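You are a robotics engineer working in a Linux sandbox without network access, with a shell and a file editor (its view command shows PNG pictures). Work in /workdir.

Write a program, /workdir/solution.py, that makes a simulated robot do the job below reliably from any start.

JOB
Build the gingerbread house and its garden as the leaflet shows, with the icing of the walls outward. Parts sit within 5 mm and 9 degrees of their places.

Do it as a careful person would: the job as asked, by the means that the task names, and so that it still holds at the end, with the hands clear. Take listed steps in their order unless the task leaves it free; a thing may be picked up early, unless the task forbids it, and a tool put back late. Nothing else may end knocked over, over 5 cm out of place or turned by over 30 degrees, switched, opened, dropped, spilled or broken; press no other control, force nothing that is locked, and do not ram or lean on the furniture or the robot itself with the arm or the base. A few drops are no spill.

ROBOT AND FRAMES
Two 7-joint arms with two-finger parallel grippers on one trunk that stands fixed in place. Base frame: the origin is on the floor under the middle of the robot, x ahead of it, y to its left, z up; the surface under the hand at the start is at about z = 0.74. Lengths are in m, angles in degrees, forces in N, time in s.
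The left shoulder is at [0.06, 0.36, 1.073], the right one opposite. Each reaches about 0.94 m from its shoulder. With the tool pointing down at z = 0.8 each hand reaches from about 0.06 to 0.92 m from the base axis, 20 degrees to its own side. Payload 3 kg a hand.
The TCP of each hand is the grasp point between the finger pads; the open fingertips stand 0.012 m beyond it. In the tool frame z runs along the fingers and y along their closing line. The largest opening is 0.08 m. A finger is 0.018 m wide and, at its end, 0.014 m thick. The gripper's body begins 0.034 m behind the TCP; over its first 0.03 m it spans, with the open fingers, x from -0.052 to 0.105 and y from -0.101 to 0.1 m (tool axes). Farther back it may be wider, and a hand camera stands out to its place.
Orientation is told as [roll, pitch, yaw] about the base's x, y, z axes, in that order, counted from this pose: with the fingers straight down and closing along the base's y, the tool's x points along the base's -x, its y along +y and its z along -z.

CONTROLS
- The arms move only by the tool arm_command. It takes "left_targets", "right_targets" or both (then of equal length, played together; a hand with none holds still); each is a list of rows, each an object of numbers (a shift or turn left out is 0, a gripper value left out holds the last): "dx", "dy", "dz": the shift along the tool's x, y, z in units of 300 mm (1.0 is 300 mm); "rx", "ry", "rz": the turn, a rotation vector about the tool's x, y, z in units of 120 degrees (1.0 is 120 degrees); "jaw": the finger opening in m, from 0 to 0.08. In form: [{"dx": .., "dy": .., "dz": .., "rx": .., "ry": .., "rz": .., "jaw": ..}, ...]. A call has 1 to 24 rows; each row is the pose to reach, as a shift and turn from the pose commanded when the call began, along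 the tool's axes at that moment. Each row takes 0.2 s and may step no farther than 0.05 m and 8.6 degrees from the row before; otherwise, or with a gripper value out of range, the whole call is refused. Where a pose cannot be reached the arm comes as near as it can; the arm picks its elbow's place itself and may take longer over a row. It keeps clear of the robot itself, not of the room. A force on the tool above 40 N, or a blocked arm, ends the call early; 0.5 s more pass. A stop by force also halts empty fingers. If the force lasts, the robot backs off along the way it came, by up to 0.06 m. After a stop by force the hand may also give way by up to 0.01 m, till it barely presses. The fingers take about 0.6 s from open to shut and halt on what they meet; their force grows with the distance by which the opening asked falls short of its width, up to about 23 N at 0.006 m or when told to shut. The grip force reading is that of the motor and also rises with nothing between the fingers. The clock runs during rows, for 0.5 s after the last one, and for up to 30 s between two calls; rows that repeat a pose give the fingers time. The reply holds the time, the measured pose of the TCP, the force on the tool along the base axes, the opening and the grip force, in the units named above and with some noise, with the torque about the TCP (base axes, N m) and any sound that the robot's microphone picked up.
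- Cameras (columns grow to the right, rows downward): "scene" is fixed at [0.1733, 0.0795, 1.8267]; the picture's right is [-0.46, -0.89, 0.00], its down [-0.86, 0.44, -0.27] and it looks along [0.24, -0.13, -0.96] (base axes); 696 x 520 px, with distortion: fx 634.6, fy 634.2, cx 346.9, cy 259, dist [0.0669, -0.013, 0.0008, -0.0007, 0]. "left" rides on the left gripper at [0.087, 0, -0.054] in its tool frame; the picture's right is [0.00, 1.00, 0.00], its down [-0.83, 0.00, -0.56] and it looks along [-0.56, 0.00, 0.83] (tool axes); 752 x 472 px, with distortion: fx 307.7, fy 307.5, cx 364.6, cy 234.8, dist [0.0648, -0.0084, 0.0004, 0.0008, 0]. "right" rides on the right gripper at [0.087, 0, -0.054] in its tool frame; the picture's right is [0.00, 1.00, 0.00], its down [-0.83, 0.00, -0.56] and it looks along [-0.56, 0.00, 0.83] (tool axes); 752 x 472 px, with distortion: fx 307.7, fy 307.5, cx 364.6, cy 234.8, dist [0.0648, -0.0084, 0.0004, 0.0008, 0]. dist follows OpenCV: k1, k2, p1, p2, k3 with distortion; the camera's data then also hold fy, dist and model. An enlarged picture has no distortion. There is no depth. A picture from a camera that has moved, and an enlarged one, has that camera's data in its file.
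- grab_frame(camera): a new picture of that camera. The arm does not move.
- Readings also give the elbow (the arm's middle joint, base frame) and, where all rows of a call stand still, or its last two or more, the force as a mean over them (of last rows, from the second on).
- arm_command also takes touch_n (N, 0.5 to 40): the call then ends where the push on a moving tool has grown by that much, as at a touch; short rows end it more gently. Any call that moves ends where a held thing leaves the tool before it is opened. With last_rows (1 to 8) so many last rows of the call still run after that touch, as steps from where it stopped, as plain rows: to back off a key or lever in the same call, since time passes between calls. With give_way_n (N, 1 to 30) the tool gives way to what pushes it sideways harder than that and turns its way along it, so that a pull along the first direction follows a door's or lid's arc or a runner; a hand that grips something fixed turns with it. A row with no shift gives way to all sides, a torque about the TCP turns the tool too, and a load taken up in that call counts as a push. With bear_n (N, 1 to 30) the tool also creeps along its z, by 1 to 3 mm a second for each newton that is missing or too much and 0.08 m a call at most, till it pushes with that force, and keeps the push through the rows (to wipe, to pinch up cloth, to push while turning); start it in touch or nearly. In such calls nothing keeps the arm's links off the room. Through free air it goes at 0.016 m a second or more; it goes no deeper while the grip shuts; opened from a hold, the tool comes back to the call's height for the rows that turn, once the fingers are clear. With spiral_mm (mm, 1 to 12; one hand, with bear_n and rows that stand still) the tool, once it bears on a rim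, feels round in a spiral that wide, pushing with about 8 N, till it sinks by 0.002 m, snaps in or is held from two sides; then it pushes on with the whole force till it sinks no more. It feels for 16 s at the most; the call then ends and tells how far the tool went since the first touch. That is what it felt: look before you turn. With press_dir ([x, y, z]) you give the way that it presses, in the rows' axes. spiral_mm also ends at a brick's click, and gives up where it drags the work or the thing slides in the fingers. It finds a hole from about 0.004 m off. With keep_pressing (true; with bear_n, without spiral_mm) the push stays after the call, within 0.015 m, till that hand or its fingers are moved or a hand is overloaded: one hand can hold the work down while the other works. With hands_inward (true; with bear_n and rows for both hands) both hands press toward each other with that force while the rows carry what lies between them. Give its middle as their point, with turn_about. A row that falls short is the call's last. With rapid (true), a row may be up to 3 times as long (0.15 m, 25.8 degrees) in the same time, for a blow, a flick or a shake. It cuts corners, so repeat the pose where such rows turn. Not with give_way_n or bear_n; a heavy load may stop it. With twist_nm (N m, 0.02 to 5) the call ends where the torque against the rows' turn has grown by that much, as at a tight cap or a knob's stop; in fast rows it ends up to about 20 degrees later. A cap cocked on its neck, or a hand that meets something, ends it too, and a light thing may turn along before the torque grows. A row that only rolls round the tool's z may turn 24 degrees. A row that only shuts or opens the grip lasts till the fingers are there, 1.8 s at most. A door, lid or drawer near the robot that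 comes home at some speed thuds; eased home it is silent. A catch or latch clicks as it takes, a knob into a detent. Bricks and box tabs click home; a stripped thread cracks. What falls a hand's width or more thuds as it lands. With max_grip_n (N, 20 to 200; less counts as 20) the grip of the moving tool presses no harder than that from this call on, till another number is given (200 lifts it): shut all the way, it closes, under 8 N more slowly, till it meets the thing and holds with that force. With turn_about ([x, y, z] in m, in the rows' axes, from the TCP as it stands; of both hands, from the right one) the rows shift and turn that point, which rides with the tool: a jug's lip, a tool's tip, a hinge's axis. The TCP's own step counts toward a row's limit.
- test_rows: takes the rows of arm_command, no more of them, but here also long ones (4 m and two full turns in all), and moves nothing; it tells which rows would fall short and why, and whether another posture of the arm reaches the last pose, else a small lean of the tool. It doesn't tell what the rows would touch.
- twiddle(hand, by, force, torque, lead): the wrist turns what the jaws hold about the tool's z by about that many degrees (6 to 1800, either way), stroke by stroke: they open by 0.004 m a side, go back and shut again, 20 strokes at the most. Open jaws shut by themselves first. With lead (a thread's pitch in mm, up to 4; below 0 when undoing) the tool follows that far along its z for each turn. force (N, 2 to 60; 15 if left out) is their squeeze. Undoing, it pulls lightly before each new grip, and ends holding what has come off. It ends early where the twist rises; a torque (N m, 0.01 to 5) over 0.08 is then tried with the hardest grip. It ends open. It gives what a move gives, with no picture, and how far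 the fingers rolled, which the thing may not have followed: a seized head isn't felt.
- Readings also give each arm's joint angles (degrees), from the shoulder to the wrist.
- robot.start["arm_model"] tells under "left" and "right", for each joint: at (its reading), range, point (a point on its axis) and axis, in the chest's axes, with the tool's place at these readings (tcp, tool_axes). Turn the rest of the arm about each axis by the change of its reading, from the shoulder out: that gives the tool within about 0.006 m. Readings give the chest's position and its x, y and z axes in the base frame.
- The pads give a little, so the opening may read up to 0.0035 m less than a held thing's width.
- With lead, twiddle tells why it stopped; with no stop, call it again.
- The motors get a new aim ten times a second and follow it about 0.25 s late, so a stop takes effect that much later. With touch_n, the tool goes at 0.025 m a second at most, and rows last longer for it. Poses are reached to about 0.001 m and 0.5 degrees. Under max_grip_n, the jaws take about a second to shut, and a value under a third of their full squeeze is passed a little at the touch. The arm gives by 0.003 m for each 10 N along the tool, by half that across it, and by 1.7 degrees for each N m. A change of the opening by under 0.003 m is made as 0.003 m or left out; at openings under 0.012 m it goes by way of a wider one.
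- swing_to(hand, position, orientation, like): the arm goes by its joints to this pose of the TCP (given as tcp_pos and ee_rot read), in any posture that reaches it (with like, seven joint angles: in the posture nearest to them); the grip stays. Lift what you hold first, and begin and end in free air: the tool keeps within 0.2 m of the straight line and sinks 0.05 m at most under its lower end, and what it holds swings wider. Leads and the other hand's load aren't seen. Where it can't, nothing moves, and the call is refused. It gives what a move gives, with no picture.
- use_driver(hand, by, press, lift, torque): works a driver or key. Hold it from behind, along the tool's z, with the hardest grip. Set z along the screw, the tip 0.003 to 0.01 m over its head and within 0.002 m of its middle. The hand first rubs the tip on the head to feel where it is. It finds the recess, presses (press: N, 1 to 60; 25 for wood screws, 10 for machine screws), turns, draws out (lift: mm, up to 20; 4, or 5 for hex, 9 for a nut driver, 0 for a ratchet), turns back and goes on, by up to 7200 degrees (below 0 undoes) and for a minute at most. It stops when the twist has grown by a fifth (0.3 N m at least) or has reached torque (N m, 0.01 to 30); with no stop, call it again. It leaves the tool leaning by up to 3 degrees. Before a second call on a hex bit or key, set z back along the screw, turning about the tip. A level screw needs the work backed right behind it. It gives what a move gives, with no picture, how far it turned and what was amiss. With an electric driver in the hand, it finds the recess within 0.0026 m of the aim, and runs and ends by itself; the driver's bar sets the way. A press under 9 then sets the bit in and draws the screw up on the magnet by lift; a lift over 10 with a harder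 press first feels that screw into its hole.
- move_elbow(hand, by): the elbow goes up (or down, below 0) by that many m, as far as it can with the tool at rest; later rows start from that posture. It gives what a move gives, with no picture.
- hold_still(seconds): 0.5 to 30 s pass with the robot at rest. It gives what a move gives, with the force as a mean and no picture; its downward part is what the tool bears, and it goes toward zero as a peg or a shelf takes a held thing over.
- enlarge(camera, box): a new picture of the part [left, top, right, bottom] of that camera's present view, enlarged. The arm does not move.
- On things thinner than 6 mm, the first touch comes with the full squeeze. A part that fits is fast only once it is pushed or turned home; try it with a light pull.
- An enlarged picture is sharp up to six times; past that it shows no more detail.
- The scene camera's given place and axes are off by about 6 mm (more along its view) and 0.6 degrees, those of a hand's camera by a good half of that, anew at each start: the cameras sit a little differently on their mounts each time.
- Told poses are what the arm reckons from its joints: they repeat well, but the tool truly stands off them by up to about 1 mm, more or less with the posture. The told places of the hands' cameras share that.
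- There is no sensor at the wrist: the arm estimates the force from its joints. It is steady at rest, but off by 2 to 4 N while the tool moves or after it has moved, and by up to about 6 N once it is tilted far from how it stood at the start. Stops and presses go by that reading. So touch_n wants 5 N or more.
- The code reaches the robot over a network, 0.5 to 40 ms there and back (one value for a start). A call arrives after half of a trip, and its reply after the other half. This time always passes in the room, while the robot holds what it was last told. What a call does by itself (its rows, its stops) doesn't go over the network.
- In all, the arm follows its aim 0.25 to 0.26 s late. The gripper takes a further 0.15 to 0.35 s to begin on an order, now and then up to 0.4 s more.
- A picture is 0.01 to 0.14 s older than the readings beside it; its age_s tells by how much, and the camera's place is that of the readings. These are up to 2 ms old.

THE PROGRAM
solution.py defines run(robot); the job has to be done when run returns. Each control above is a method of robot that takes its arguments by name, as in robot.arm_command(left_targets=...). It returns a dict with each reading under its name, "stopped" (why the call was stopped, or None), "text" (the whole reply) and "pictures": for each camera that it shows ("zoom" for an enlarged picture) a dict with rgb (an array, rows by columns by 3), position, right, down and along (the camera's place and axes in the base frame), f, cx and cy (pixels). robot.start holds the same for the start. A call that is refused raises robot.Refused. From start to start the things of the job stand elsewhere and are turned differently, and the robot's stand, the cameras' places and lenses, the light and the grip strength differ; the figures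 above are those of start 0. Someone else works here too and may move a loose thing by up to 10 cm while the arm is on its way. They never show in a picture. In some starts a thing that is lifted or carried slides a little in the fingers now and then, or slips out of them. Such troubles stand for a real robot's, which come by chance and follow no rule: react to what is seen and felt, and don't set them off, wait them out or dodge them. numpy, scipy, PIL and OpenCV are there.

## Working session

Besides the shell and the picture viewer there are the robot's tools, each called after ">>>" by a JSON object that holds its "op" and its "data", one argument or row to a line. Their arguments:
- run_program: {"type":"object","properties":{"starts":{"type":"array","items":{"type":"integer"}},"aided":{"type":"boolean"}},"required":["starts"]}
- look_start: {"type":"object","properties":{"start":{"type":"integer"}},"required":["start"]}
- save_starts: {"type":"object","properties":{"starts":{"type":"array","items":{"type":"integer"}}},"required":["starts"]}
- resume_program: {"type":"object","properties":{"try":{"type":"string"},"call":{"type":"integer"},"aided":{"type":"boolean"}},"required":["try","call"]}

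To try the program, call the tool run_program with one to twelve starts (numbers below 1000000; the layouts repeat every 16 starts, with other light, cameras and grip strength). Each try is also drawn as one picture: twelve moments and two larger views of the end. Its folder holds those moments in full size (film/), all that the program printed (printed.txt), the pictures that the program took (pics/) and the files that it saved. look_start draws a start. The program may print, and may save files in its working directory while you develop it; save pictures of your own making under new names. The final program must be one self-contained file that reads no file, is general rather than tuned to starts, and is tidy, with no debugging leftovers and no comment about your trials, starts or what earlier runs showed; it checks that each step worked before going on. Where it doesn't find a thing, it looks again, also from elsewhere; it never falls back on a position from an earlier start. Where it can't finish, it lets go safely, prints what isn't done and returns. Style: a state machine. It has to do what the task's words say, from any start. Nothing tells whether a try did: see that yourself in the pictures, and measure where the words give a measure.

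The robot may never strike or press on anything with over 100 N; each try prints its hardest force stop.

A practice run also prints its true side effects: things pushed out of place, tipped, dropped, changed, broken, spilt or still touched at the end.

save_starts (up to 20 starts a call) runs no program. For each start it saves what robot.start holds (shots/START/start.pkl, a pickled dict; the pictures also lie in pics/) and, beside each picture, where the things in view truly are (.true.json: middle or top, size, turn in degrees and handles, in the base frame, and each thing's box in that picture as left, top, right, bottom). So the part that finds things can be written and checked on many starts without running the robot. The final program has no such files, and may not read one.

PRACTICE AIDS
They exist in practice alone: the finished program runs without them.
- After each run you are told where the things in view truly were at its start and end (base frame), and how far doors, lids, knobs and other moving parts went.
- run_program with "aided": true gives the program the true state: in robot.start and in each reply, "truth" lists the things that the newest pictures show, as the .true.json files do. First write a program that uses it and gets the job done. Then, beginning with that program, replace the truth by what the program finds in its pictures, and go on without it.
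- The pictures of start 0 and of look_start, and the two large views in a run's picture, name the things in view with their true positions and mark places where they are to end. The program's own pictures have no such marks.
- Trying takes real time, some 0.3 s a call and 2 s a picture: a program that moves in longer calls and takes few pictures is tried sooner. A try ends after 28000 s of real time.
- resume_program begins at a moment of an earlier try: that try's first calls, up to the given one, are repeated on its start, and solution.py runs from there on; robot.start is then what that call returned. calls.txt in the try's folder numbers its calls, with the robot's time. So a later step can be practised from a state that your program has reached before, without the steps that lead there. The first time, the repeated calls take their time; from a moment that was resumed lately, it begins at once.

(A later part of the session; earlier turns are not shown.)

```bash
cd /workdir; pkill -f drop.py; grep -h FAIL dev/d0c.txt dev/d1c.txt | cut -c1-300; cat dev/src/70_job.py
```

```text
199 FAIL L6 s13 candy_cane base z15 b[89,-101] [290s] hole*:7 !no_grip_would_ !no_grip_would_
223 FAIL L5 s17 red_gumdrop base z30 b[-96,12] [527s] drag16/13 drag16/4 drag32/4 drag32/11 drag32/20 push16/15 push80/111 push32/21 push32/31 !no_grip_would_ !no_grip_would_
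415 FAIL L5 s15 green_gumdrop base z30 b[-67,47] [81s] !nodrag !nodrag


# ------------------------------------------------------------------------------------------ job

State = Enum("State", "SURVEY NEXT CHOOSE SEARCH STUDY PLAN DRAG PICK HAND_OVER CARRY ALIGN MEASURE SEAT RELEASE "
                      "VERIFY INSPECT RECOVER LET_GO PARK DONE")


class Job:
    """The state machine.  Each state is a method that returns the next state or raises a Setback."""

    PATIENCE = 12
    SLIP_TURNS = (-32, -17, 17, 32)

    def __init__(self, robot):
        self.world = World(Rig(robot))
        self.strategy = Strategy(self.world)
        self.surveyed, self.inspections = False, 0
        # The present step: the part that it needs, and the part that is being moved for it.
        self.step, self.setbacks, self.searches, self.redone = None, 0, 0, 0
        self.needed = self.part = self.last_seen = None
        # The present move: its plan, where the part came from, and how it is being set down.
        self.route = self.origin = self.arm = self.wide = None
        self.stance = self.seat_pose = self.height = self.failed = None
        self.way, self.drift, self.failures, self.seatings, self.measures, self.short = UP, np.eye(4), 0, 0, 0, 0.0
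        self.hold_doubted = self.witnessed = self.base_checked = False

    def run(self):
        state = State.SURVEY
        while state is not State.DONE:
            try:
                state = getattr(self, state.name.lower())()
            except Setback as setback:
                print(f"{self.step.kind.name if self.step else 'table'}, {state.name.lower()}: {setback}")
                self.setbacks, self.failed = self.setbacks + 1, state
                following = State.RECOVER if self.setbacks < self.PATIENCE + 3 else State.LET_GO
                state = {State.LET_GO: State.PARK, State.PARK: State.DONE}.get(state, following)
        for step in self.steps_left():
            print(f"Not done: {step.kind.name}")

    def steps_left(self):
        return [step for step in STEPS if not any(part.step is step for part in self.world.parts)]

    def candidates(self):
        return [part for part in self.world.unbuilt() if part.kind is self.step.kind]

    @property
    def strict(self):
        """Whether a part that is only just within its bounds is still worth seating anew."""
        return self.redone < 4 and self.setbacks < 7

    # Finding out what to do.

    def survey(self):
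        self.world.survey()
        self.surveyed = True
        return State.NEXT

    def next(self):
        left = self.steps_left()
        self.step, self.last_seen = left[0] if left else None, None
        self.setbacks = self.searches = self.redone = 0
        for arm in self.world.arms:
            arm.mishaps = []
        return State.CHOOSE if left else State.INSPECT

    def choose(self):
        """Of the parts that would do for the step, takes the easiest; but first one that is a hindrance."""
        parts = [part for part in self.candidates() if part.pose is not None]
        if self.setbacks >= self.PATIENCE:
            return State.PARK
        if len(parts) < sum(step.kind is self.step.kind for step in self.steps_left()) and not (parts and self.searches > 3):
            return State.SEARCH
        goal = self.strategy.goal(self.step)

        def effort(part):
            if norm(part.pose[:3, 3] - goal.pose[:3, 3]) < 45:
                return 0
            plan = self.strategy.direct(part, goal)
            return plan.cost if plan else 99 + part.detours // 3 - part.centre[2] / 100 - part.pose[2, 2]

        self.needed = min(parts, key=effort) if len(parts) > 1 else parts[0]
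        self.part = self.strategy.hindrance(self.step, self.needed) or self.needed
        return State.PLAN if self.part.slab is self.world.rack else State.STUDY

    def search(self):
        """Looks for the step's parts, first where one was last seen and then farther and farther from there."""
        world, from_rack = self.world, any(self.step.kind is kind for kind, _ in RACK_PARTS)
        near = self.last_seen if self.last_seen is not None else (world.rack if from_rack else world.board).centre
        places = [slab.centre + (x, 0, 0) for slab in world.slabs for x in (0, 150, -150)]
        places += [world.board.centre + (0, -170, 0), world.rack.centre + (0, 170, 0)]
        places = [near, *sorted(places, key=lambda place: norm((place - near)[:2]) + 150 * (norm((place - near)[:2]) < 70))]
        self.searches += 1
        if self.searches == 2:
            world.recheck()
        world.sweep(places[(self.searches - 1) % len(places)], world.unbuilt())
        for part in self.candidates():
            if part.pose is None and part.trace is not None:
                world.pry(part)
        if all(part.pose is None for part in self.candidates()):
            raise Setback("not found")
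        return State.CHOOSE

    def study(self):
        """Looks closely at the chosen part, to know just how it lies."""
        world, part = self.world, self.part
        if self.setbacks >= self.PATIENCE:
            return State.PARK
        self.last_seen = part.centre
        views = world.study(part)
        found = world.fit_part(part, views)
        if found.quality < 0.7 and not part.slab:
            other = world.discover(part, views, part.centre, part.shape.radius)
            found = other if other and other.quality > found.quality + 0.1 else found
        if found.quality > (0.35 if part.slab else 0.55):
            part.pose = found.pose
            world.face(part, views)
            return State.PLAN
        self.setbacks += 0.5
        if world.recheck():
            return State.CHOOSE
        part.pose, part.slab, self.searches = None, None, 0
        return State.SEARCH

    def plan(self):
        """Plans to bring the part to its place, to set it down in a better way first or to clear what hinders it."""
        part, strategy, due = self.part, self.strategy, self.part is self.needed
        if due and self.world.in_place(part.pose, self.step, self.strict):
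            part.slab, part.step = self.world.base, self.step
            return State.NEXT
        goal = strategy.goal(next(step for step in self.steps_left() if step.kind is part.kind))
        self.route = strategy.route(part, goal, None if due else self.needed)
        if self.route:
            drag = self.route.pick.cost + self.setbacks > 11 and part.detours < 3 and strategy.drag(part)
            return State.DRAG if drag and drag.stance.cost < 0 else State.PICK
        if strategy.within_reach(part):
            part.detours += 1
            raise Setback(f"no grip would bring the {part.kind.name} to a free place")
        self.part = strategy.obstacle(part) or part
        return State.DRAG if self.part is part else State.STUDY

    # Moving a part.

    def approach(self, arm, stance, opening):
        """Brings the hand over the part and looks at it once more.  Returns the tool's pose for it, None if it is gone."""
        world, part = self.world, self.part
        self.arm, self.wide, self.way, self.height, self.last_seen = arm, opening, stance.way, None, part.centre
        arm.mishaps.append(stance.tool)
        arm.grip(opening)
        above = shifted(backed_off(stance.tool, self.way), 35 * self.way)
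        joints = arm.chain.follow(stance.joints, above)
        world.bring(arm, above, stance.joints if joints is None else joints)
        view = arm.look(part.centre, part.shape.radius + 15)
        found = fit(part, [view], world.scene(part), (1, 1, 0.3, 0.3, 0.3, 1), (4, 2.5, 1.5), frame(part.centre))
        if found.quality < 0.4 and view.fill(part, world.scene(part))[1] > 0.25:
            self.setbacks += 1
            return None
        return shifted(stance.tool, (found.quality > 0.4) * (moved(found.pose, part.shape.centre) - part.centre))

    def drag(self):
        """Slides a part that lies too tight for a grip to where there is room, with the shut fingers."""
        world, part, drag = self.world, self.part, self.strategy.drag(self.part)
        part.detours += 1
        if not drag:
            raise Setback(f"no grip would do for the {part.kind.name}")
        arm, tool = drag.arm, self.approach(drag.arm, drag.stance, 0)
        if tool is None:
            return State.STUDY
        arm.move(backed_off(tool, self.way), 5, touch=10)
        arm.move(tool, 2.5, touch=8)
        if drag.push[2]:
            arm.glide(raised(tool, -9), 0.8, touch=5)
            arm.glide(raised(arm.tool, -0.6), 0.6)
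        arm.glide(shifted(arm.tool, drag.shift + 5 * drag.push * (1, 1, 0)), 3, touch=11 if drag.push[2] else 7)
        arm.glide(shifted(arm.tool, -4 * drag.push), 2)
        part.pose, self.setbacks = shifted(part.pose, (arm.tool - tool)[:3, 3] * (1, 1, 0)), self.setbacks + 1
        self.open_and_rise()
        world.sweep(part.centre, world.unbuilt())
        return State.CHOOSE

    def grasp(self, arm, hold):
        """Closes the fingers on the part, which then is the arm's load."""
        part = self.part
        arm.pinch(hold.width)
        if not (arm.gripping() and -5.5 < arm.opening - hold.width < 2.5 and arm.opening > 2):
            raise Setback(f"the fingers closed to {arm.opening:.0f} mm")
        part.shape = part.kind.shape.squashed(hold.tool[:3, 1], min((arm.opening + 0.3 + arm.squeeze / 50) / hold.width, 1))
        arm.load, arm.held, self.failures, self.seatings, self.drift = part, inverse(hold.tool), 0, 0, np.eye(4)

    def pick(self):
        """Grips the part and lifts it."""
        part, (_, arm, hold, stance, target, relay) = self.part, self.route
        tool = self.approach(arm, stance, hold.width + 2 * stance.gap)
        if tool is None:
            return State.STUDY
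        arm.move(backed_off(tool, self.way), 5, touch=10)
        arm.move(tool, 2.5, touch=8)
        self.grasp(arm, hold)
        arm.mishaps.pop()
        self.hold_doubted, self.base_checked = target.depth > 10 and (part.pegged or not part.slab), False
        self.origin = part.slab and Target(part.pose, part.slab, part.kind.depth, RETURN_DROPS)
        way, part.slab = part.pose[:3, 2] if part.slab and part.kind.depth else self.way, None
        arm.move(shifted(arm.tool, way * 25), 4)
        self.way = UP
        return State.HAND_OVER if relay else State.CARRY

    def hand_over(self):
        """Holds the part upright in the air, and takes it over from above with the other hand."""
        world, part, giver, (offer, posture, onward) = self.world, self.part, self.arm, self.route.relay
        taker, tool, wide = onward.arm, onward.pick.tool, onward.hold.width + 2 * onward.pick.gap
        self.check_hold()
        world.park(taker)
        world.bring(giver, offer, posture)
        self.check_hold()
        taker.grip(wide)
        joints = taker.chain.follow(onward.pick.joints, raised(tool, 200))
        if joints is None or not world.planner(taker).visit([(raised(tool, 200), joints)]):
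            raise Setback("the hands cannot meet")
        try:
            taker.move(raised(tool, 50), 15)
            taker.move(tool, 2.5, touch=8)
            self.grasp(taker, onward.hold)
        except Setback:
            taker.grip(wide)
            taker.move(raised(tool, 200))
            raise
        slab, pose = world.vacancies(part.kind)[0]
        self.arm, self.route, self.origin = taker, onward, Target(pose, slab, part.kind.depth, RETURN_DROPS)
        giver.load, self.hold_doubted = None, True
        giver.grip(self.wide)
        giver.move(giver.tool @ frame((0, 0, -60)), 5)
        taker.move(raised(taker.tool, 150))
        return State.CARRY

    def check_hold(self):
        if not self.arm.gripping():
            raise Setback("the part slipped out of the fingers")
        self.part.pose = self.drift @ self.arm.tool @ self.arm.held

    def tool_at(self, height, askew=False):
        """Where the tool has to be told to go for the held part to stand at a height over its place."""
        middle = frame(self.seat_pose[:3, 3])
        pose = raised(middle @ frame(rz=askew * self.route.target.turn) @ inverse(middle) @ self.seat_pose, height)
        return inverse(self.drift) @ pose @ inverse(self.arm.held)

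    def carry(self):
        """Brings the part over its place, to where it hangs clear of all round it."""
        world, arm, part, target = self.world, self.arm, self.part, self.route.target
        self.drift, self.measures, self.witnessed = np.eye(4), 0, False
        self.check_hold()
        planner = world.planner(arm)
        self.stance = planner.best_stance(planner.relief.placings(part.kind, inverse(arm.held), self.route.hold.width, target))
        if not self.stance:
            self.failures += 5
            raise Setback("the part cannot be set down with this grip")
        self.seat_pose, self.wide = self.stance.tool @ arm.held, self.route.hold.width + 2 * self.stance.gap
        heights = np.arange(target.depth + 12 + 20 * self.hold_doubted, 150, 4)
        poses = np.array([self.tool_at(height, True) @ arm.held for height in heights])
        self.height = heights[np.argmax(planner.relief.clearance(moved(poses, part.kind.shape.skin)) >= 7)]
        above = self.tool_at(self.height, True)
        arm.mishaps.append(self.stance.tool)
        if norm(offset(arm.tool, above)) < 25:
            arm.move(above, 4, touch=10)
        else:
            joints = arm.chain.follow(self.stance.joints, above)
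            world.bring(arm, above, self.stance.joints if joints is None else joints)
        arm.mishaps.pop()
        return State.ALIGN

    # Setting a part down.

    def look_at_place(self):
        """The view from the hand.  On the base, it tells how far the hand truly stands off its told pose."""
        world, view, before = self.world, self.arm.look(), self.world.base.pose
        if self.route.target.slab is world.base and angle(view.origin - self.route.target.mouth, UP) < 70:
            if world.follow(world.base, [view]):
                self.seat_pose = world.base.pose @ inverse(before) @ self.seat_pose
                self.drift = world.anchor(view, self.seat_pose[:3, 3])
            elif not self.base_checked:
                self.base_checked = not world.recheck()
                raise Setback("the base was not seen in its place")
        return view

    def looks_at_place(self):
        """The same, after the view of the other hand if that still stands by as a witness."""
        views = [self.look_at_place()]
        if self.witnessed:
            place = moved(self.seat_pose, self.part.shape.centre)
            views.insert(0, self.arm.other.look(place, self.part.shape.radius + 55))
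            self.world.anchor(views[0], place)
        return views

    def has_turned(self, views, margin):
        """Whether the views show the part to have turned in the fingers, as clearly as the margin asks."""
        self.check_hold()
        part, tool, scene = self.part, self.drift @ self.arm.tool, self.world.scene(self.part)
        believed = fit(part, views, scene, (0.5, 0.4, 0.5, 0.4, 0.6, 0.4), (2.5, 1.5), tool)
        rival = max((fit(Body(part.shape, tool @ frame(ry=turn) @ self.arm.held), views, scene, (1, 0.3, 1, 0.4, 4, 0.4),
                         (5, 3, 1.5), tool) for turn in self.SLIP_TURNS), key=lambda found: found.quality * found.support)
        return (rival.quality > believed.quality + margin and rival.support > (1 + margin) * believed.support + 20 * margin
                and difference(part.kind.shape, rival.pose, part.pose)[1] > 8)

    def align(self):
        """Checks the part against its place, and lowers it to just over the mouth."""
        depth = self.route.target.depth
        self.check_hold()
        if (self.has_turned([self.look_at_place()], 0.2 if self.measures else 0.08) or self.hold_doubted) and self.measures < 2:
            return State.MEASURE
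        if self.height < depth + 25:
            return State.SEAT
        self.arm.move(self.tool_at(self.height - 4, True), 3, touch=8)
        self.height = depth + 12
        self.arm.move(self.tool_at(self.height, True), 2.5, touch=7)
        return State.ALIGN

    def measure(self):
        """Finds how the part sits in the fingers, with the other hand's camera looking at it from the side."""
        world, arm, part = self.world, self.arm, self.part
        self.height = max(self.height, self.route.target.depth + 32)
        arm.move(self.tool_at(self.height, True), 5, touch=10)
        view = self.look_at_place()
        self.check_hold()
        witness, tool = world.planner(arm.other), self.drift @ arm.tool
        witness.others = np.array([arm.joints, self.stance.joints])
        views = world.examine(part, view, witness)
        guesses = [(0, part.pose), (0.06, raised(part.pose, -7)), (0.1, raised(part.pose, -14))]
        guesses += [(0.08, tool @ frame(ry=turn) @ arm.held) for turn in self.SLIP_TURNS]
        spread = np.array([2, 0.6, 2, 2.5, 5, 2.5]) * (1 if len(views) > 1 else 0.3)
        fits = [(fit(Body(part.shape, pose), views, world.scene(part), spread, (6, 4, 2.5, 1.5), tool), doubt)
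                for doubt, pose in guesses]
        found = max(fits, key=lambda pair: pair[0].quality - pair[1] * (1 + 20 / (pair[0].support + 1)))[0]
        if found.quality > 0.35:
            arm.held = inverse(tool) @ found.pose
        self.hold_doubted, self.witnessed, self.measures = False, len(views) > 1, self.measures + 1
        return State.ALIGN

    def seat(self):
        """Lowers the part gently into its place; after two misses, each time a little to another side."""
        arm, target, drop = self.arm, self.route.target, self.stance.drop
        self.seatings += 1
        if self.seatings > 2:
            self.drift = shifted(self.drift, 1.4 * frame(rz=120 * self.seatings)[:3, 0])
        if not target.slab and self.failures:
            arm.glide(self.tool_at(drop), 1.5, 7)
            return State.RELEASE
        if target.turn:
            arm.move(self.tool_at(self.height - 2), 2, touch=10)
        arm.move(self.tool_at(max(target.depth, drop) + 5), 2, touch=7)
        goal = self.tool_at(drop)
        if not arm.glide(goal, 1.5, 7, self.tool_at(max(target.depth, drop) + 3)) and arm.tool[2, 3] > goal[2, 3] + 2:
            arm.glide(goal, 1.0, 9)
        self.check_hold()
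        self.short = arm.tool[2, 3] - goal[2, 3]
        if self.short > np.clip(target.depth - 5.5 - drop, 2.5 if target.slab else 7, 8):
            raise Setback(f"the part was held up {self.short:.0f} mm over its place")
        if target.depth and self.seatings < 4 and self.has_turned(self.looks_at_place(), 0.2):
            raise Setback("the part has turned in the fingers")
        return State.RELEASE

    def open_and_rise(self):
        arm = self.arm
        if arm.load:
            arm.load.shape, arm.load = arm.load.kind.shape, None
        arm.grip(self.wide)
        arm.move(backed_off(arm.tool, self.way), 5)
        arm.move(shifted(arm.tool, 35 * self.way), 10)
        self.way = UP

    def release(self):
        """Lets go.  The lollipop is first leaned on the rim of its wide hole, so that it does not topple across it."""
        arm, part, target = self.arm, self.part, self.route.target
        if part.kind is LOLLY and target.step:
            arm.glide(shifted(arm.tool, 3.3 * unit(np.cross(arm.tool[:3, 1], UP))), 1.2)
        part.pose, part.slab, part.detours = self.seat_pose, target.slab, part.detours + (not target.step)
        self.open_and_rise()
        if target is self.origin:
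            self.last_seen, self.searches = self.world.base.centre, 0
            return State.SEARCH
        return State.VERIFY if target.step else State.CHOOSE

    def verify(self):
        """Checks that the part sits in its place: from the hands as they stand and, in any doubt, from the side."""
        world, part = self.world, self.part
        views = self.looks_at_place()
        part.pose = shifted(self.seat_pose, -self.step.aside * world.base.pose[:3, 0])
        found, bar = world.judge(part, views), 0.6
        if found.quality < bar or self.short > 2 or not world.in_place(found.pose, self.step, True):
            found = world.judge(part, world.examine(part, views[-1]))
            bar = 0.45 if self.short > 2 else 0.2 if part.kind.depth > 10 else 0.38
        if found.quality < bar or not world.in_place(found.pose, self.step, self.strict):
            self.redone += 1
            self.condemn(part, found)
            raise Setback("the part does not sit in its place")
        part.pose, part.step = found.pose, self.step
        return State.NEXT

    def condemn(self, part, found):
        """Takes back the belief that the part is built in."""
        near = norm(found.pose[:3, 3] - part.pose[:3, 3]) < 12 and part.kind.depth > 10
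        part.pose, part.slab, part.step = found.pose if found.quality > 0.4 else None, part.slab if near else None, None

    def inspect(self):
        """Looks over the whole house, and does again what is no longer in its place."""
        world = self.world
        self.inspections += 1
        if self.inspections > 3:
            return State.PARK
        points = np.vstack([part.marks[::8] for part in world.parts])
        views = world.views_of(points, world.scene(), 4, (300,), (30, 50), None)
        if not world.follow(world.base, views) and world.recheck():
            return State.INSPECT
        for view in views:
            world.anchor(view, world.base.centre)
        for part in world.parts:
            found = world.judge(part, views)
            if found.quality < 0.45 or not world.in_place(found.pose, part.step, False):
                closer = world.examine(part, None)
                found = world.judge(part, closer)
                missing = any(fill < 0.4 and shown > 0.3 for fill, shown in (view.fill(part, world.scene(part))
                                                                             for view in closer))
                if missing or (found.quality > 0.5 and not world.in_place(found.pose, part.step, False)):
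                    print(f"{part.kind.name}: no longer in its place")
                    self.condemn(part, found)
        return State.NEXT if self.steps_left() else State.PARK

    # When things go wrong, and at the end.

    def recover(self):
        """After a setback: tries again with the part if it is still held, or puts it back; else begins the step anew."""
        arm = self.arm
        if not self.surveyed:
            return State.SURVEY if self.setbacks < 3 else State.PARK
        if arm and arm.load and arm.gripping():
            if self.height and norm((arm.tool @ arm.held - self.seat_pose)[:2, 3]) < 15:
                arm.move(raised(arm.tool, max(self.tool_at(self.height)[2, 3] - arm.tool[2, 3], 0)), 3)
            self.hold_doubted = True
            self.failures += 2 if self.failed in (State.HAND_OVER, State.CARRY) else 1
            if self.failures >= 5 or (self.setbacks >= self.PATIENCE and self.route.target.step):
                arm.mishaps.append(self.route.pick.tool)
                self.check_hold()
                untried = self.route.target is not self.origin and self.origin
                self.origin = self.strategy.refuge(arm, self.route.hold.width, untried)
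                self.route, self.failures, self.seatings = self.route._replace(target=self.origin, relay=None), 0, 0
            return State.HAND_OVER if self.route.relay else State.CARRY
        if arm and arm.load:
            self.part.pose, self.last_seen, self.searches = None, arm.tool[:3, 3], 0
        if arm and (arm.load or arm.tool[2, 3] < self.world.table + 160):
            self.open_and_rise()
        return State.CHOOSE if self.step else State.INSPECT

    def let_go(self):
        """Lowers what is still held until it touches something, and leaves it there."""
        if self.arm and self.arm.load:
            self.arm.glide(raised(self.arm.tool, self.world.table + 15 - self.arm.tool[2, 3]), 3, touch=6)
            self.open_and_rise()
        return State.PARK

    def park(self):
        for arm in self.world.arms:
            self.world.park(arm)
        return State.DONE


def run(robot):
    Job(robot).run()
```

```bash
cd /workdir; cat dev/src/60_plan.py
```

```text
# ------------------------------------------------------------------------------------- planning

# The room left between the part and each open finger, how far the tool stands off the part's middle, and the cost.
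# A loose part in a tight place may be gripped off its middle: the fingers nudge it there.
GAPS = ((7, 0, 0), (4, 0, 0.4), (2.5, 0, 1.2))
WIDE_GAPS = ((14, 0, 0), (9, 0, 1.5))
NUDGES = ((4, 2.8, 1.8), (4, -2.8, 1.8), (3, 4, 3.5), (3, -4, 3.5))

Stance = namedtuple("Stance", "cost tool way gap drop joints", defaults=(0, 0, None))
Plan = namedtuple("Plan", "cost arm hold pick target relay", defaults=(None,))
Drag = namedtuple("Drag", "arm stance push shift")
Relay = namedtuple("Relay", "tool joints onward")


class Relief:
    """The height of the scene over each square millimetre.  A hand clear of it is also clear on its way up.

    That way is given as the shift for each millimetre of height; it may lean, to lead out from under the eaves.
    """

    CORNER, SIZE = np.array([100, -850]), (1700, 950)
    MARGINS = (0.6, 1, 2, 3, 5, 8, 24)
    FINGERS = np.vstack([moved(body.pose, FINGER.skin) for body in hand_bodies(np.eye(4), 0)[1:]])
    SIDES = np.repeat([0.5, -0.5], len(FINGER.skin))

    def __init__(self, bodies, table, way=UP):
        self.table, self.way, self.known = table, way, {}
        height = np.full(self.SIZE, table, np.float32)
        for body in bodies:
            for corners, planes in zip(body.shape.pieces, body.shape.planes):
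                cells = self.cells(moved(body.pose, corners))
                (x0, y0), (x1, y1) = cells.min(0), cells.max(0) + 1
                x, y = np.meshgrid(np.arange(x0, x1) + self.CORNER[0], np.arange(y0, y1) + self.CORNER[1])
                starts = moved(inverse(body.pose), np.stack([x, y, 0 * x + table], -1))
                enter, leave = crossing(planes, starts, way @ body.pose[:3, :3])
                height[y0:y1, x0:x1] = np.maximum(height[y0:y1, x0:x1], np.where(enter < leave, table + leave, 0))
        self.levels, grown = [], 0
        for margin in self.MARGINS:
            for _ in range(grown, int(margin)):
                grown += 1
                height = cv2.dilate(height, cv2.getStructuringElement(cv2.MORPH_RECT if grown % 2 == 0 else cv2.MORPH_CROSS, (3, 3)))
            self.levels.append(height.ravel())

    def cells(self, points):
        feet = points[..., :2] - (points[..., 2:] - self.table) * self.way[:2] if self.way[:2].any() else points[..., :2]
        return np.clip(feet - self.CORNER + 0.5, 0, np.subtract(self.SIZE[::-1], 1)).astype(int)

    def height(self, points):
        return self.levels[0][self.cells(points) @ (1, self.SIZE[1])]

    def clearance(self, points, most=8):
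        """For each set of points, the margin by which it stands clear; below zero where it does not."""
        cells = self.cells(points)
        cells = cells[..., 1] * self.SIZE[1] + cells[..., 0]
        return np.max([np.minimum((points[..., 2] - level[cells]).min(-1), margin)
                       for margin, level in zip(self.MARGINS, self.levels) if margin <= most], 0)

    def hand_clearance(self, tools, openings):
        """The same for a hand at each of some poses; its body needs more room than its fingers."""
        spans = np.reshape(openings, (-1, 1, 1)) * tools[:, None, :3, 1]
        room = np.minimum(self.clearance(moved(tools, self.FINGERS[::6]) + spans * self.SIDES[::6, None], 0.6),
                          self.clearance(moved(tools, PALM.corners), 0.6))
        free = np.flatnonzero(room > 0)
        for some in np.split(free, range(100, free.size, 100)) if free.size else ():
            room[some] = np.minimum(self.clearance(moved(tools[some], self.FINGERS) + spans[some] * self.SIDES[:, None]),
                                    self.clearance(moved(tools[some], PALM.skin)) * 1.25 - 2)
        return room

    def stances(self, tools, widths, drops, gaps, turn=None):
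        """The best way to stand at each of these poses with the fingers open, after its number; the cheapest first."""
        widths, least, best = np.broadcast_to(widths, len(tools)), np.zeros(len(tools)), {}
        index = np.flatnonzero((tools[:, 2, 2] < -0.35) & (np.abs(tools[:, 2, 1]) < 0.62))
        least[index[self.clearance(moved(raised(tools[index], drops[-1][0]), PALM.skin[::9]), 0.6) > 0]] = np.inf
        for (drop, drop_cost), (gap, aside, gap_cost) in itertools.product(drops, gaps):
            index = np.flatnonzero(least > drop_cost + gap_cost)
            if not index.size:
                continue
            poses, openings = tools[index] @ frame((0, aside, 0)), widths[index] + 2 * gap
            room = self.hand_clearance(raised(poses, drop), openings)
            askew = (np.abs(poses[:, :3, 1] @ self.way) > 0.08) & (room > 0)
            if askew.any():
                room[askew] = np.minimum(room[askew], self.hand_clearance(
                    backed_off(raised(poses[askew], drop), self.way), openings[askew]))
            if turn is not None:
                room = np.minimum(room, self.hand_clearance(turn @ poses, widths[index]))
            for k, pose, cost in zip(index, poses, tightness(room) + drop_cost + gap_cost):
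                if cost < least[k]:
                    least[k] = cost
                    best[k] = Stance(cost + (angle(pose[:3, 2], -UP) / 50) ** 2 + norm(self.way - UP), pose, self.way, gap, drop)
        return sorted(best.items(), key=lambda entry: entry[1].cost)

    def pickings(self, part, grips, gaps=None):
        """Those of the holds by which the part can be taken where it is, each with its stances."""
        poses, found = levelled(part.kind, part.pose) @ part.kind.spins, {}
        tools = (poses @ np.reshape([hold.tool for hold in grips], (-1, 1, 4, 4))).reshape(-1, 4, 4)
        widths = np.repeat([hold.width for hold in grips], len(poses))
        for k, stance in self.stances(tools, widths, ((0, 0),), gaps or (GAPS if part.slab else GAPS + NUDGES)):
            found.setdefault(k // len(poses), []).append(stance)
        return [(grips[k], stances) for k, stances in found.items()]

    def placings(self, kind, grip, width, target):
        """The stances for setting down a part that is held with the tool at grip in its frame."""
        key = grip.tobytes(), target
            tools, turn = levelled(kind, target.pose) @ kind.spins @ grip, target.entry if target.turn else None
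            self.known[key] = [stance for _, stance in self.stances(tools, width, target.drops, GAPS, turn)]

    def crowding(self, points, floor):
        """How closely things stand round the points; the farther off they are, the taller they have to be to count."""
        ring = turned([(radius, 0) for radius in (12, 25, 45, 70, 100)], 16)
        crowded = ramp(self.height(points[:, None] + ring) - floor - np.minimum(norm(ring) / 2, 32), -6, 6)
        return np.sqrt(crowded.mean(0)).mean()


def tightness(room):
    """The cost of passing things at this distance."""
    return np.where(room >= 0.9, 6 / np.maximum(room, 0.9) - 0.75, np.inf)


def backed_off(tool, way):
    """The tool drawn back from a grip, as nearly along the way up as the open fingers allow."""
    closing = tool[..., :3, 1]
    return shifted(tool, 18 * unit(way - closing * (closing @ way)[..., None]))


def contacts(part, push):
    """Poses of the tool, drawn at random, from which the shut fingers would meet the part on a short move along push.

    Each comes with a cost, which grows as the contact lies off the part's middle or depends on the aim.
    """
    random, middle = np.random.default_rng(0), part.marks.mean(0)
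    yaws, tilts, rolls = random.uniform((0, 0, 0), (360, 60, 360), (3000, 3)).T
    turns = Rotation.from_euler("ZYZ", np.c_[yaws, tilts, rolls], degrees=True).as_rotvec(degrees=True)
    tools = twist(np.c_[random.choice(part.marks, len(turns)), turns]) @ DOWN @ frame((0, 0, -12))
    tips = Relief.FINGERS[Relief.FINGERS[:, 2] > -8]
    tools = shifted(tools, np.outer(np.abs(tools[:, 2, :2]) @ (9, 14.5), UP))
    downward = twist(np.r_[middle, 90 * np.cross(UP, push)]) @ frame(-middle)
    own, fingers = Relief([Body(part.shape, downward @ part.pose)], 0), moved(downward @ tools, tips)
    gaps = np.array([fingers[..., 2] - own.height(fingers + miss) for miss in [0 * UP, *turned([(2.5, 0)], 4)]])
    touching = gaps[0] < gaps[0].min(1, keepdims=True) + 1.5
    levers = norm((np.einsum("tp,tpk->tk", touching, fingers) / touching.sum(1)[:, None] - middle)[:, :2])
    costs = levers / (12 if push[2] else 6) + 1.5 * np.ptp(gaps.min(2), axis=0) + (tilts / 45) ** 2
    good = (costs < 8) & (gaps[0].min(1) < 100)
    return shifted(tools, np.outer(gaps[0].min(1) - 5, push))[good], costs[good]


class Planner:
    """Chooses postures, grips, ways and viewpoints for an arm among the things of a scene."""

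    BALL = unit(np.vstack([turned([(1, 0), (0.8, -0.6), (0.4, -0.9)], 8), -UP]))
    HAND = np.array([(0, -65, -70), (0, 0, -70), (0, 65, -70), (85, 0, -65), (0, 0, 0), (0, 0, 55.0)])
    LIFTS = (0, 35, 70, 110, 160, 220, 290)
    WAYPOINTS = ((430, 330, 1130, 0), (350, 540, 1120, 20), (480, 150, 1120, -45), (480, 300, 1080, 80), (420, 300, 1100, -100))

    def __init__(self, arm, relief):
        self.arm, self.chain, self.relief, self.known = arm, arm.chain, relief, {}
        self.others = None

    def hand_points(self):
        """Points on the hand and on what it holds, in the tool's frame."""
        load = [Body(self.arm.load.kind.shape, self.arm.held)] if self.arm.load else []
        return np.vstack([moved(body.pose, body.shape.skin[::2]) for body in hand_bodies(np.eye(4), self.arm.opening) + load])

    def outline(self, chain, joints):
        """The balls of an arm and of its hand."""
        centres, radii = chain.spheres(joints)
        return (np.concatenate([centres, moved(chain.forward(joints)[0], self.HAND)], 1),
                np.r_[radii, 55, 55, 55, 35, 55, 55])

    def slack(self, joints, of_other=False):
        """By how much the arm in each posture keeps farther than it must off the scene, the trunk and the other arm."""
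        centres, radii = self.outline(self.chain, joints)
        points = (centres[:, :, None] + radii[:, None, None] * self.BALL)[:, :-len(self.HAND)].reshape(len(joints), -1, 3)
        slacks = [self.relief.clearance(points) - 8, (norm(centres[..., :2]) - radii - 130).min(1),
                  (centres[:, 4:, 0] - radii[4:] - 110).min(1)]
        if of_other:
            other = self.arm.other
            others, sizes = self.outline(other.chain, other.joints[None] if self.others is None else self.others)
            slacks.append((norm(centres[:, None, :, None] - others[:, None]) - radii[:, None] - sizes - 25).min((1, 2, 3)))
        return np.minimum(np.array(slacks).T, 0)

    def is_free(self, joints):
        return joints is not None and not self.slack(joints[None]).any()

    def posture(self, tool, lift=0.0, of_other=False):
        """The cost and the joint angles of the best posture for the pose from which the tool can also rise, or None."""
        joints, reached = self.chain.solve(tool, np.vstack([self.chain.SEEDS, self.arm.joints]), True)
        joints = joints[reached & ~self.slack(joints, of_other).any(1)]
        costs = self.chain.strain(joints) + norm(joints - self.arm.joints) / 400
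        for k in np.argsort(costs)[:4]:
            above = self.chain.follow(joints[k], raised(tool, lift)) if lift else joints[k]
            if above is not None:
                return costs[k] + max(self.chain.strain(above) - self.chain.strain(joints[k]), 0), joints[k]
        return None

    def best_stance(self, stances, bound=np.inf):
        """The stance that is cheapest with its posture and the mishaps near it counted, or None."""
        best = None
        for stance in stances:
            if stance.cost >= bound:
                break
            tool = raised(stance.tool, stance.drop)
            key = tuple(np.round(np.r_[tool[:3, :3].ravel() * 12, tool[:3, 3] / 60]))
                self.known[key] = self.posture(tool, 90)
            if self.known[key]:
                mishaps = sum(norm(offset(tool, other) / (30, 30, 30, 25, 25, 25)) < 1 for other in self.arm.mishaps)
                cost = stance.cost + 0.5 * self.known[key][0] + 2.5 * mishaps
                joints = self.chain.follow(self.known[key][1], tool) if cost < bound else None
                if self.is_free(joints) and all(self.is_free(self.chain.follow(joints, raised(tool, lift))) for lift in (50, 90)):
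                    bound, best = cost, stance._replace(cost=cost, joints=joints)
        return best

    def plan(self, kind, pickings, target, bound=np.inf):
        """The cheapest way to bring a part to the target with one of the holds by which it can be taken, or None."""
        options, best = [], None
        for hold, pick in pickings:
            if hold.cost + pick[0].cost < bound and (place := self.relief.placings(kind, hold.tool, hold.width, target)):
                options.append((hold.cost + pick[0].cost + place[0].cost, hold, pick, place))
        for least, hold, pick, place in sorted(options, key=lambda option: option[0]):
            if least >= bound:
                break
            pick = self.best_stance(pick, bound - hold.cost - place[0].cost)
            place = pick and self.best_stance(place, bound - hold.cost - pick.cost)
            if place:
                bound = hold.cost + pick.cost + place.cost
                best = Plan(bound, self.arm, hold, pick, target)
        return best

    def way(self, origin, goal):
        """From one posture to another: how far to rise first, and the postures before and after the swing; or None."""
        points = self.hand_points()

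        def ends(joints):
            tool = self.chain.forward(joints[None])[0][0]
            for lift in self.LIFTS:
                joints = self.chain.follow(joints, raised(tool, lift)) if lift else joints
                if joints is None:
                    return
                if self.relief.clearance(moved(raised(tool, lift), points), 24) >= 18:
                    yield lift, joints

        least = np.minimum(1.2 * self.slack(origin[None], True), (0, -20, -20, 0))
        for (rise, start), (_, end) in sorted(itertools.product(ends(origin), ends(goal)), key=lambda p: p[0][0] + p[1][0]):
            path = np.linspace(start, end, 5 + int(np.abs(end - start).max() / 2.5))
            if ((self.relief.clearance(moved(self.chain.forward(path)[0], points), 24) >= 15).all()
                    and (self.slack(path, True) >= least).all()):
                return rise, start, end
        return None

    def routes(self, goal):
        """The chains of ways that lead to a posture: the direct one, and those by way of a high pose."""
        if direct := self.way(self.arm.joints, goal):
            yield [direct]
        for x, y, z, yaw in self.WAYPOINTS:
            if via := self.posture(frame((x, y * self.arm.side, z), rz=yaw * self.arm.side) @ DOWN, of_other=True):
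                if (second := self.way(via[1], goal)) and (first := self.way(self.arm.joints, via[1])):
                    yield [first, second]

    def legs(self, start, end):
        """The postures at which to break a swing so that the tool keeps near straight lines."""
        places = self.chain.forward(np.linspace(start, end, 9))[0][:, :3, 3]
        bow = norm(places - np.linspace(places[0], places[-1], 9)).max()
        if bow < 110 and places[:, 2].min() > places[[0, -1], 2].min() - 25 and np.abs(end - start).max() < 130:
            return [end]
        return self.legs(start, (start + end) / 2) + self.legs((start + end) / 2, end)

    def travel(self, goal, route):
        """Brings the tool to the goal: up, across by swings of the joints, and down.  Returns whether it could."""
        for rise, start, end in route:
            if rise:
                self.arm.move(raised(self.arm.tool, rise))
            if not all(self.arm.swing(posture) for posture in self.legs(start, end)):
                return False
        if norm(offset(self.arm.tool, goal)) <= 6:
            return True
        if not self.arm.glide(goal, 5.0, touch=12):
            raise Setback(f"the {self.arm.name} hand met something on its way")
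        return self.arm.stands_at(goal)

    def go(self, tool):
        """Travels to a pose in the best posture for it; if need be from higher up, and then from farther off the trunk.

        Returns whether there was a way.
        """
        for rise, ahead in ((0, 0), (60, 0), (120, 90)) if (posture := self.posture(tool, of_other=True)) else ():
            if rise and self.arm.tool[2, 3] < tool[2, 3] + 200:
                self.arm.glide(raised(self.arm.tool, rise), 10)
            if ahead and self.arm.tool[0, 3] < 430:
                self.arm.glide(shifted(self.arm.tool, (ahead, 0, 0)), 5, touch=10)
            if self.visit([(tool, posture[1])]):
                return True
        return False

    def visit(self, stops):
        """Travels to the first of some poses with postures to which there is a way.  Returns whether there was one."""
        return any(self.travel(tool, route) for tool, joints in stops[:5] for route in self.routes(joints))

    def aimed(self, point, distance, yaw, slant):
        """The tool's pose at which its camera looks at the point, from a slant off the vertical."""
        tool = frame(ry=angle(self.arm.mount[:3, 2], UP) - slant, rz=yaw) @ DOWN
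        camera = tool @ self.arm.mount
        return shifted(tool, point - distance * camera[:3, 2] - camera[:3, 3])

    def viewpoints(self, point, distances, slants, worth, yaws=range(0, 360, 30)):
        """Reachable poses for a look at the point, with their postures, the best first by what each camera is worth."""
        tools = np.array([self.aimed(point, *choice) for choice in itertools.product(distances, yaws, slants)])
        tools = tools[self.relief.clearance(moved(tools, self.hand_points()), 24) >= 20]
        costs = [norm(tool[:3, 3] - point) / 250 - worth(self.arm.camera(tool)) for tool in tools]
        found = []
        for k in np.argsort(costs):
            if len(found) > 2 and costs[k] > found[0][0]:
                break
            if posture := self.posture(tools[k], of_other=True):
                found = sorted(found + [(costs[k] + 0.25 * posture[0], tools[k], posture[1])], key=lambda entry: entry[0])
        return [entry[1:] for entry in found]


def levelled(kind, pose):
    """The pose; of a round part, the one of its equal poses in which its y axis lies level."""
    if len(kind.spins) <= 2 or abs(pose[2, 2]) > 0.99:
        return pose
    return pose @ frame(rz=heading(pose[2, :2]))


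class Target:
    """Where to set a part down: its pose, the slab that takes it, how deep it goes in and how high it may be let go.

    A target with a step is the part's place in the house.
    """

    def __init__(self, pose, slab=None, depth=0, drops=((0.8, 0), (2, 1), (4, 2)), step=None):
        self.slab, self.depth, self.drops, self.step = slab, depth, drops, step
        self.local = inverse(slab.pose) @ pose if slab else pose
        self.turn = step.entry_turn if step else 0

    @property
    def pose(self):
        return self.slab.pose @ self.local if self.slab else self.local

    @property
    def mouth(self):
        """The point over the target at the height of its slab's top."""
        return np.r_[self.pose[:2, 3], self.slab.pose[2, 3]]

    @property
    def entry(self):
        """The motion that lifts the part from its place to where it is turned straight on its way down."""
        middle = frame(self.pose[:3, 3])
        return raised(middle @ frame(rz=self.turn), self.depth + 12) @ inverse(middle)
```

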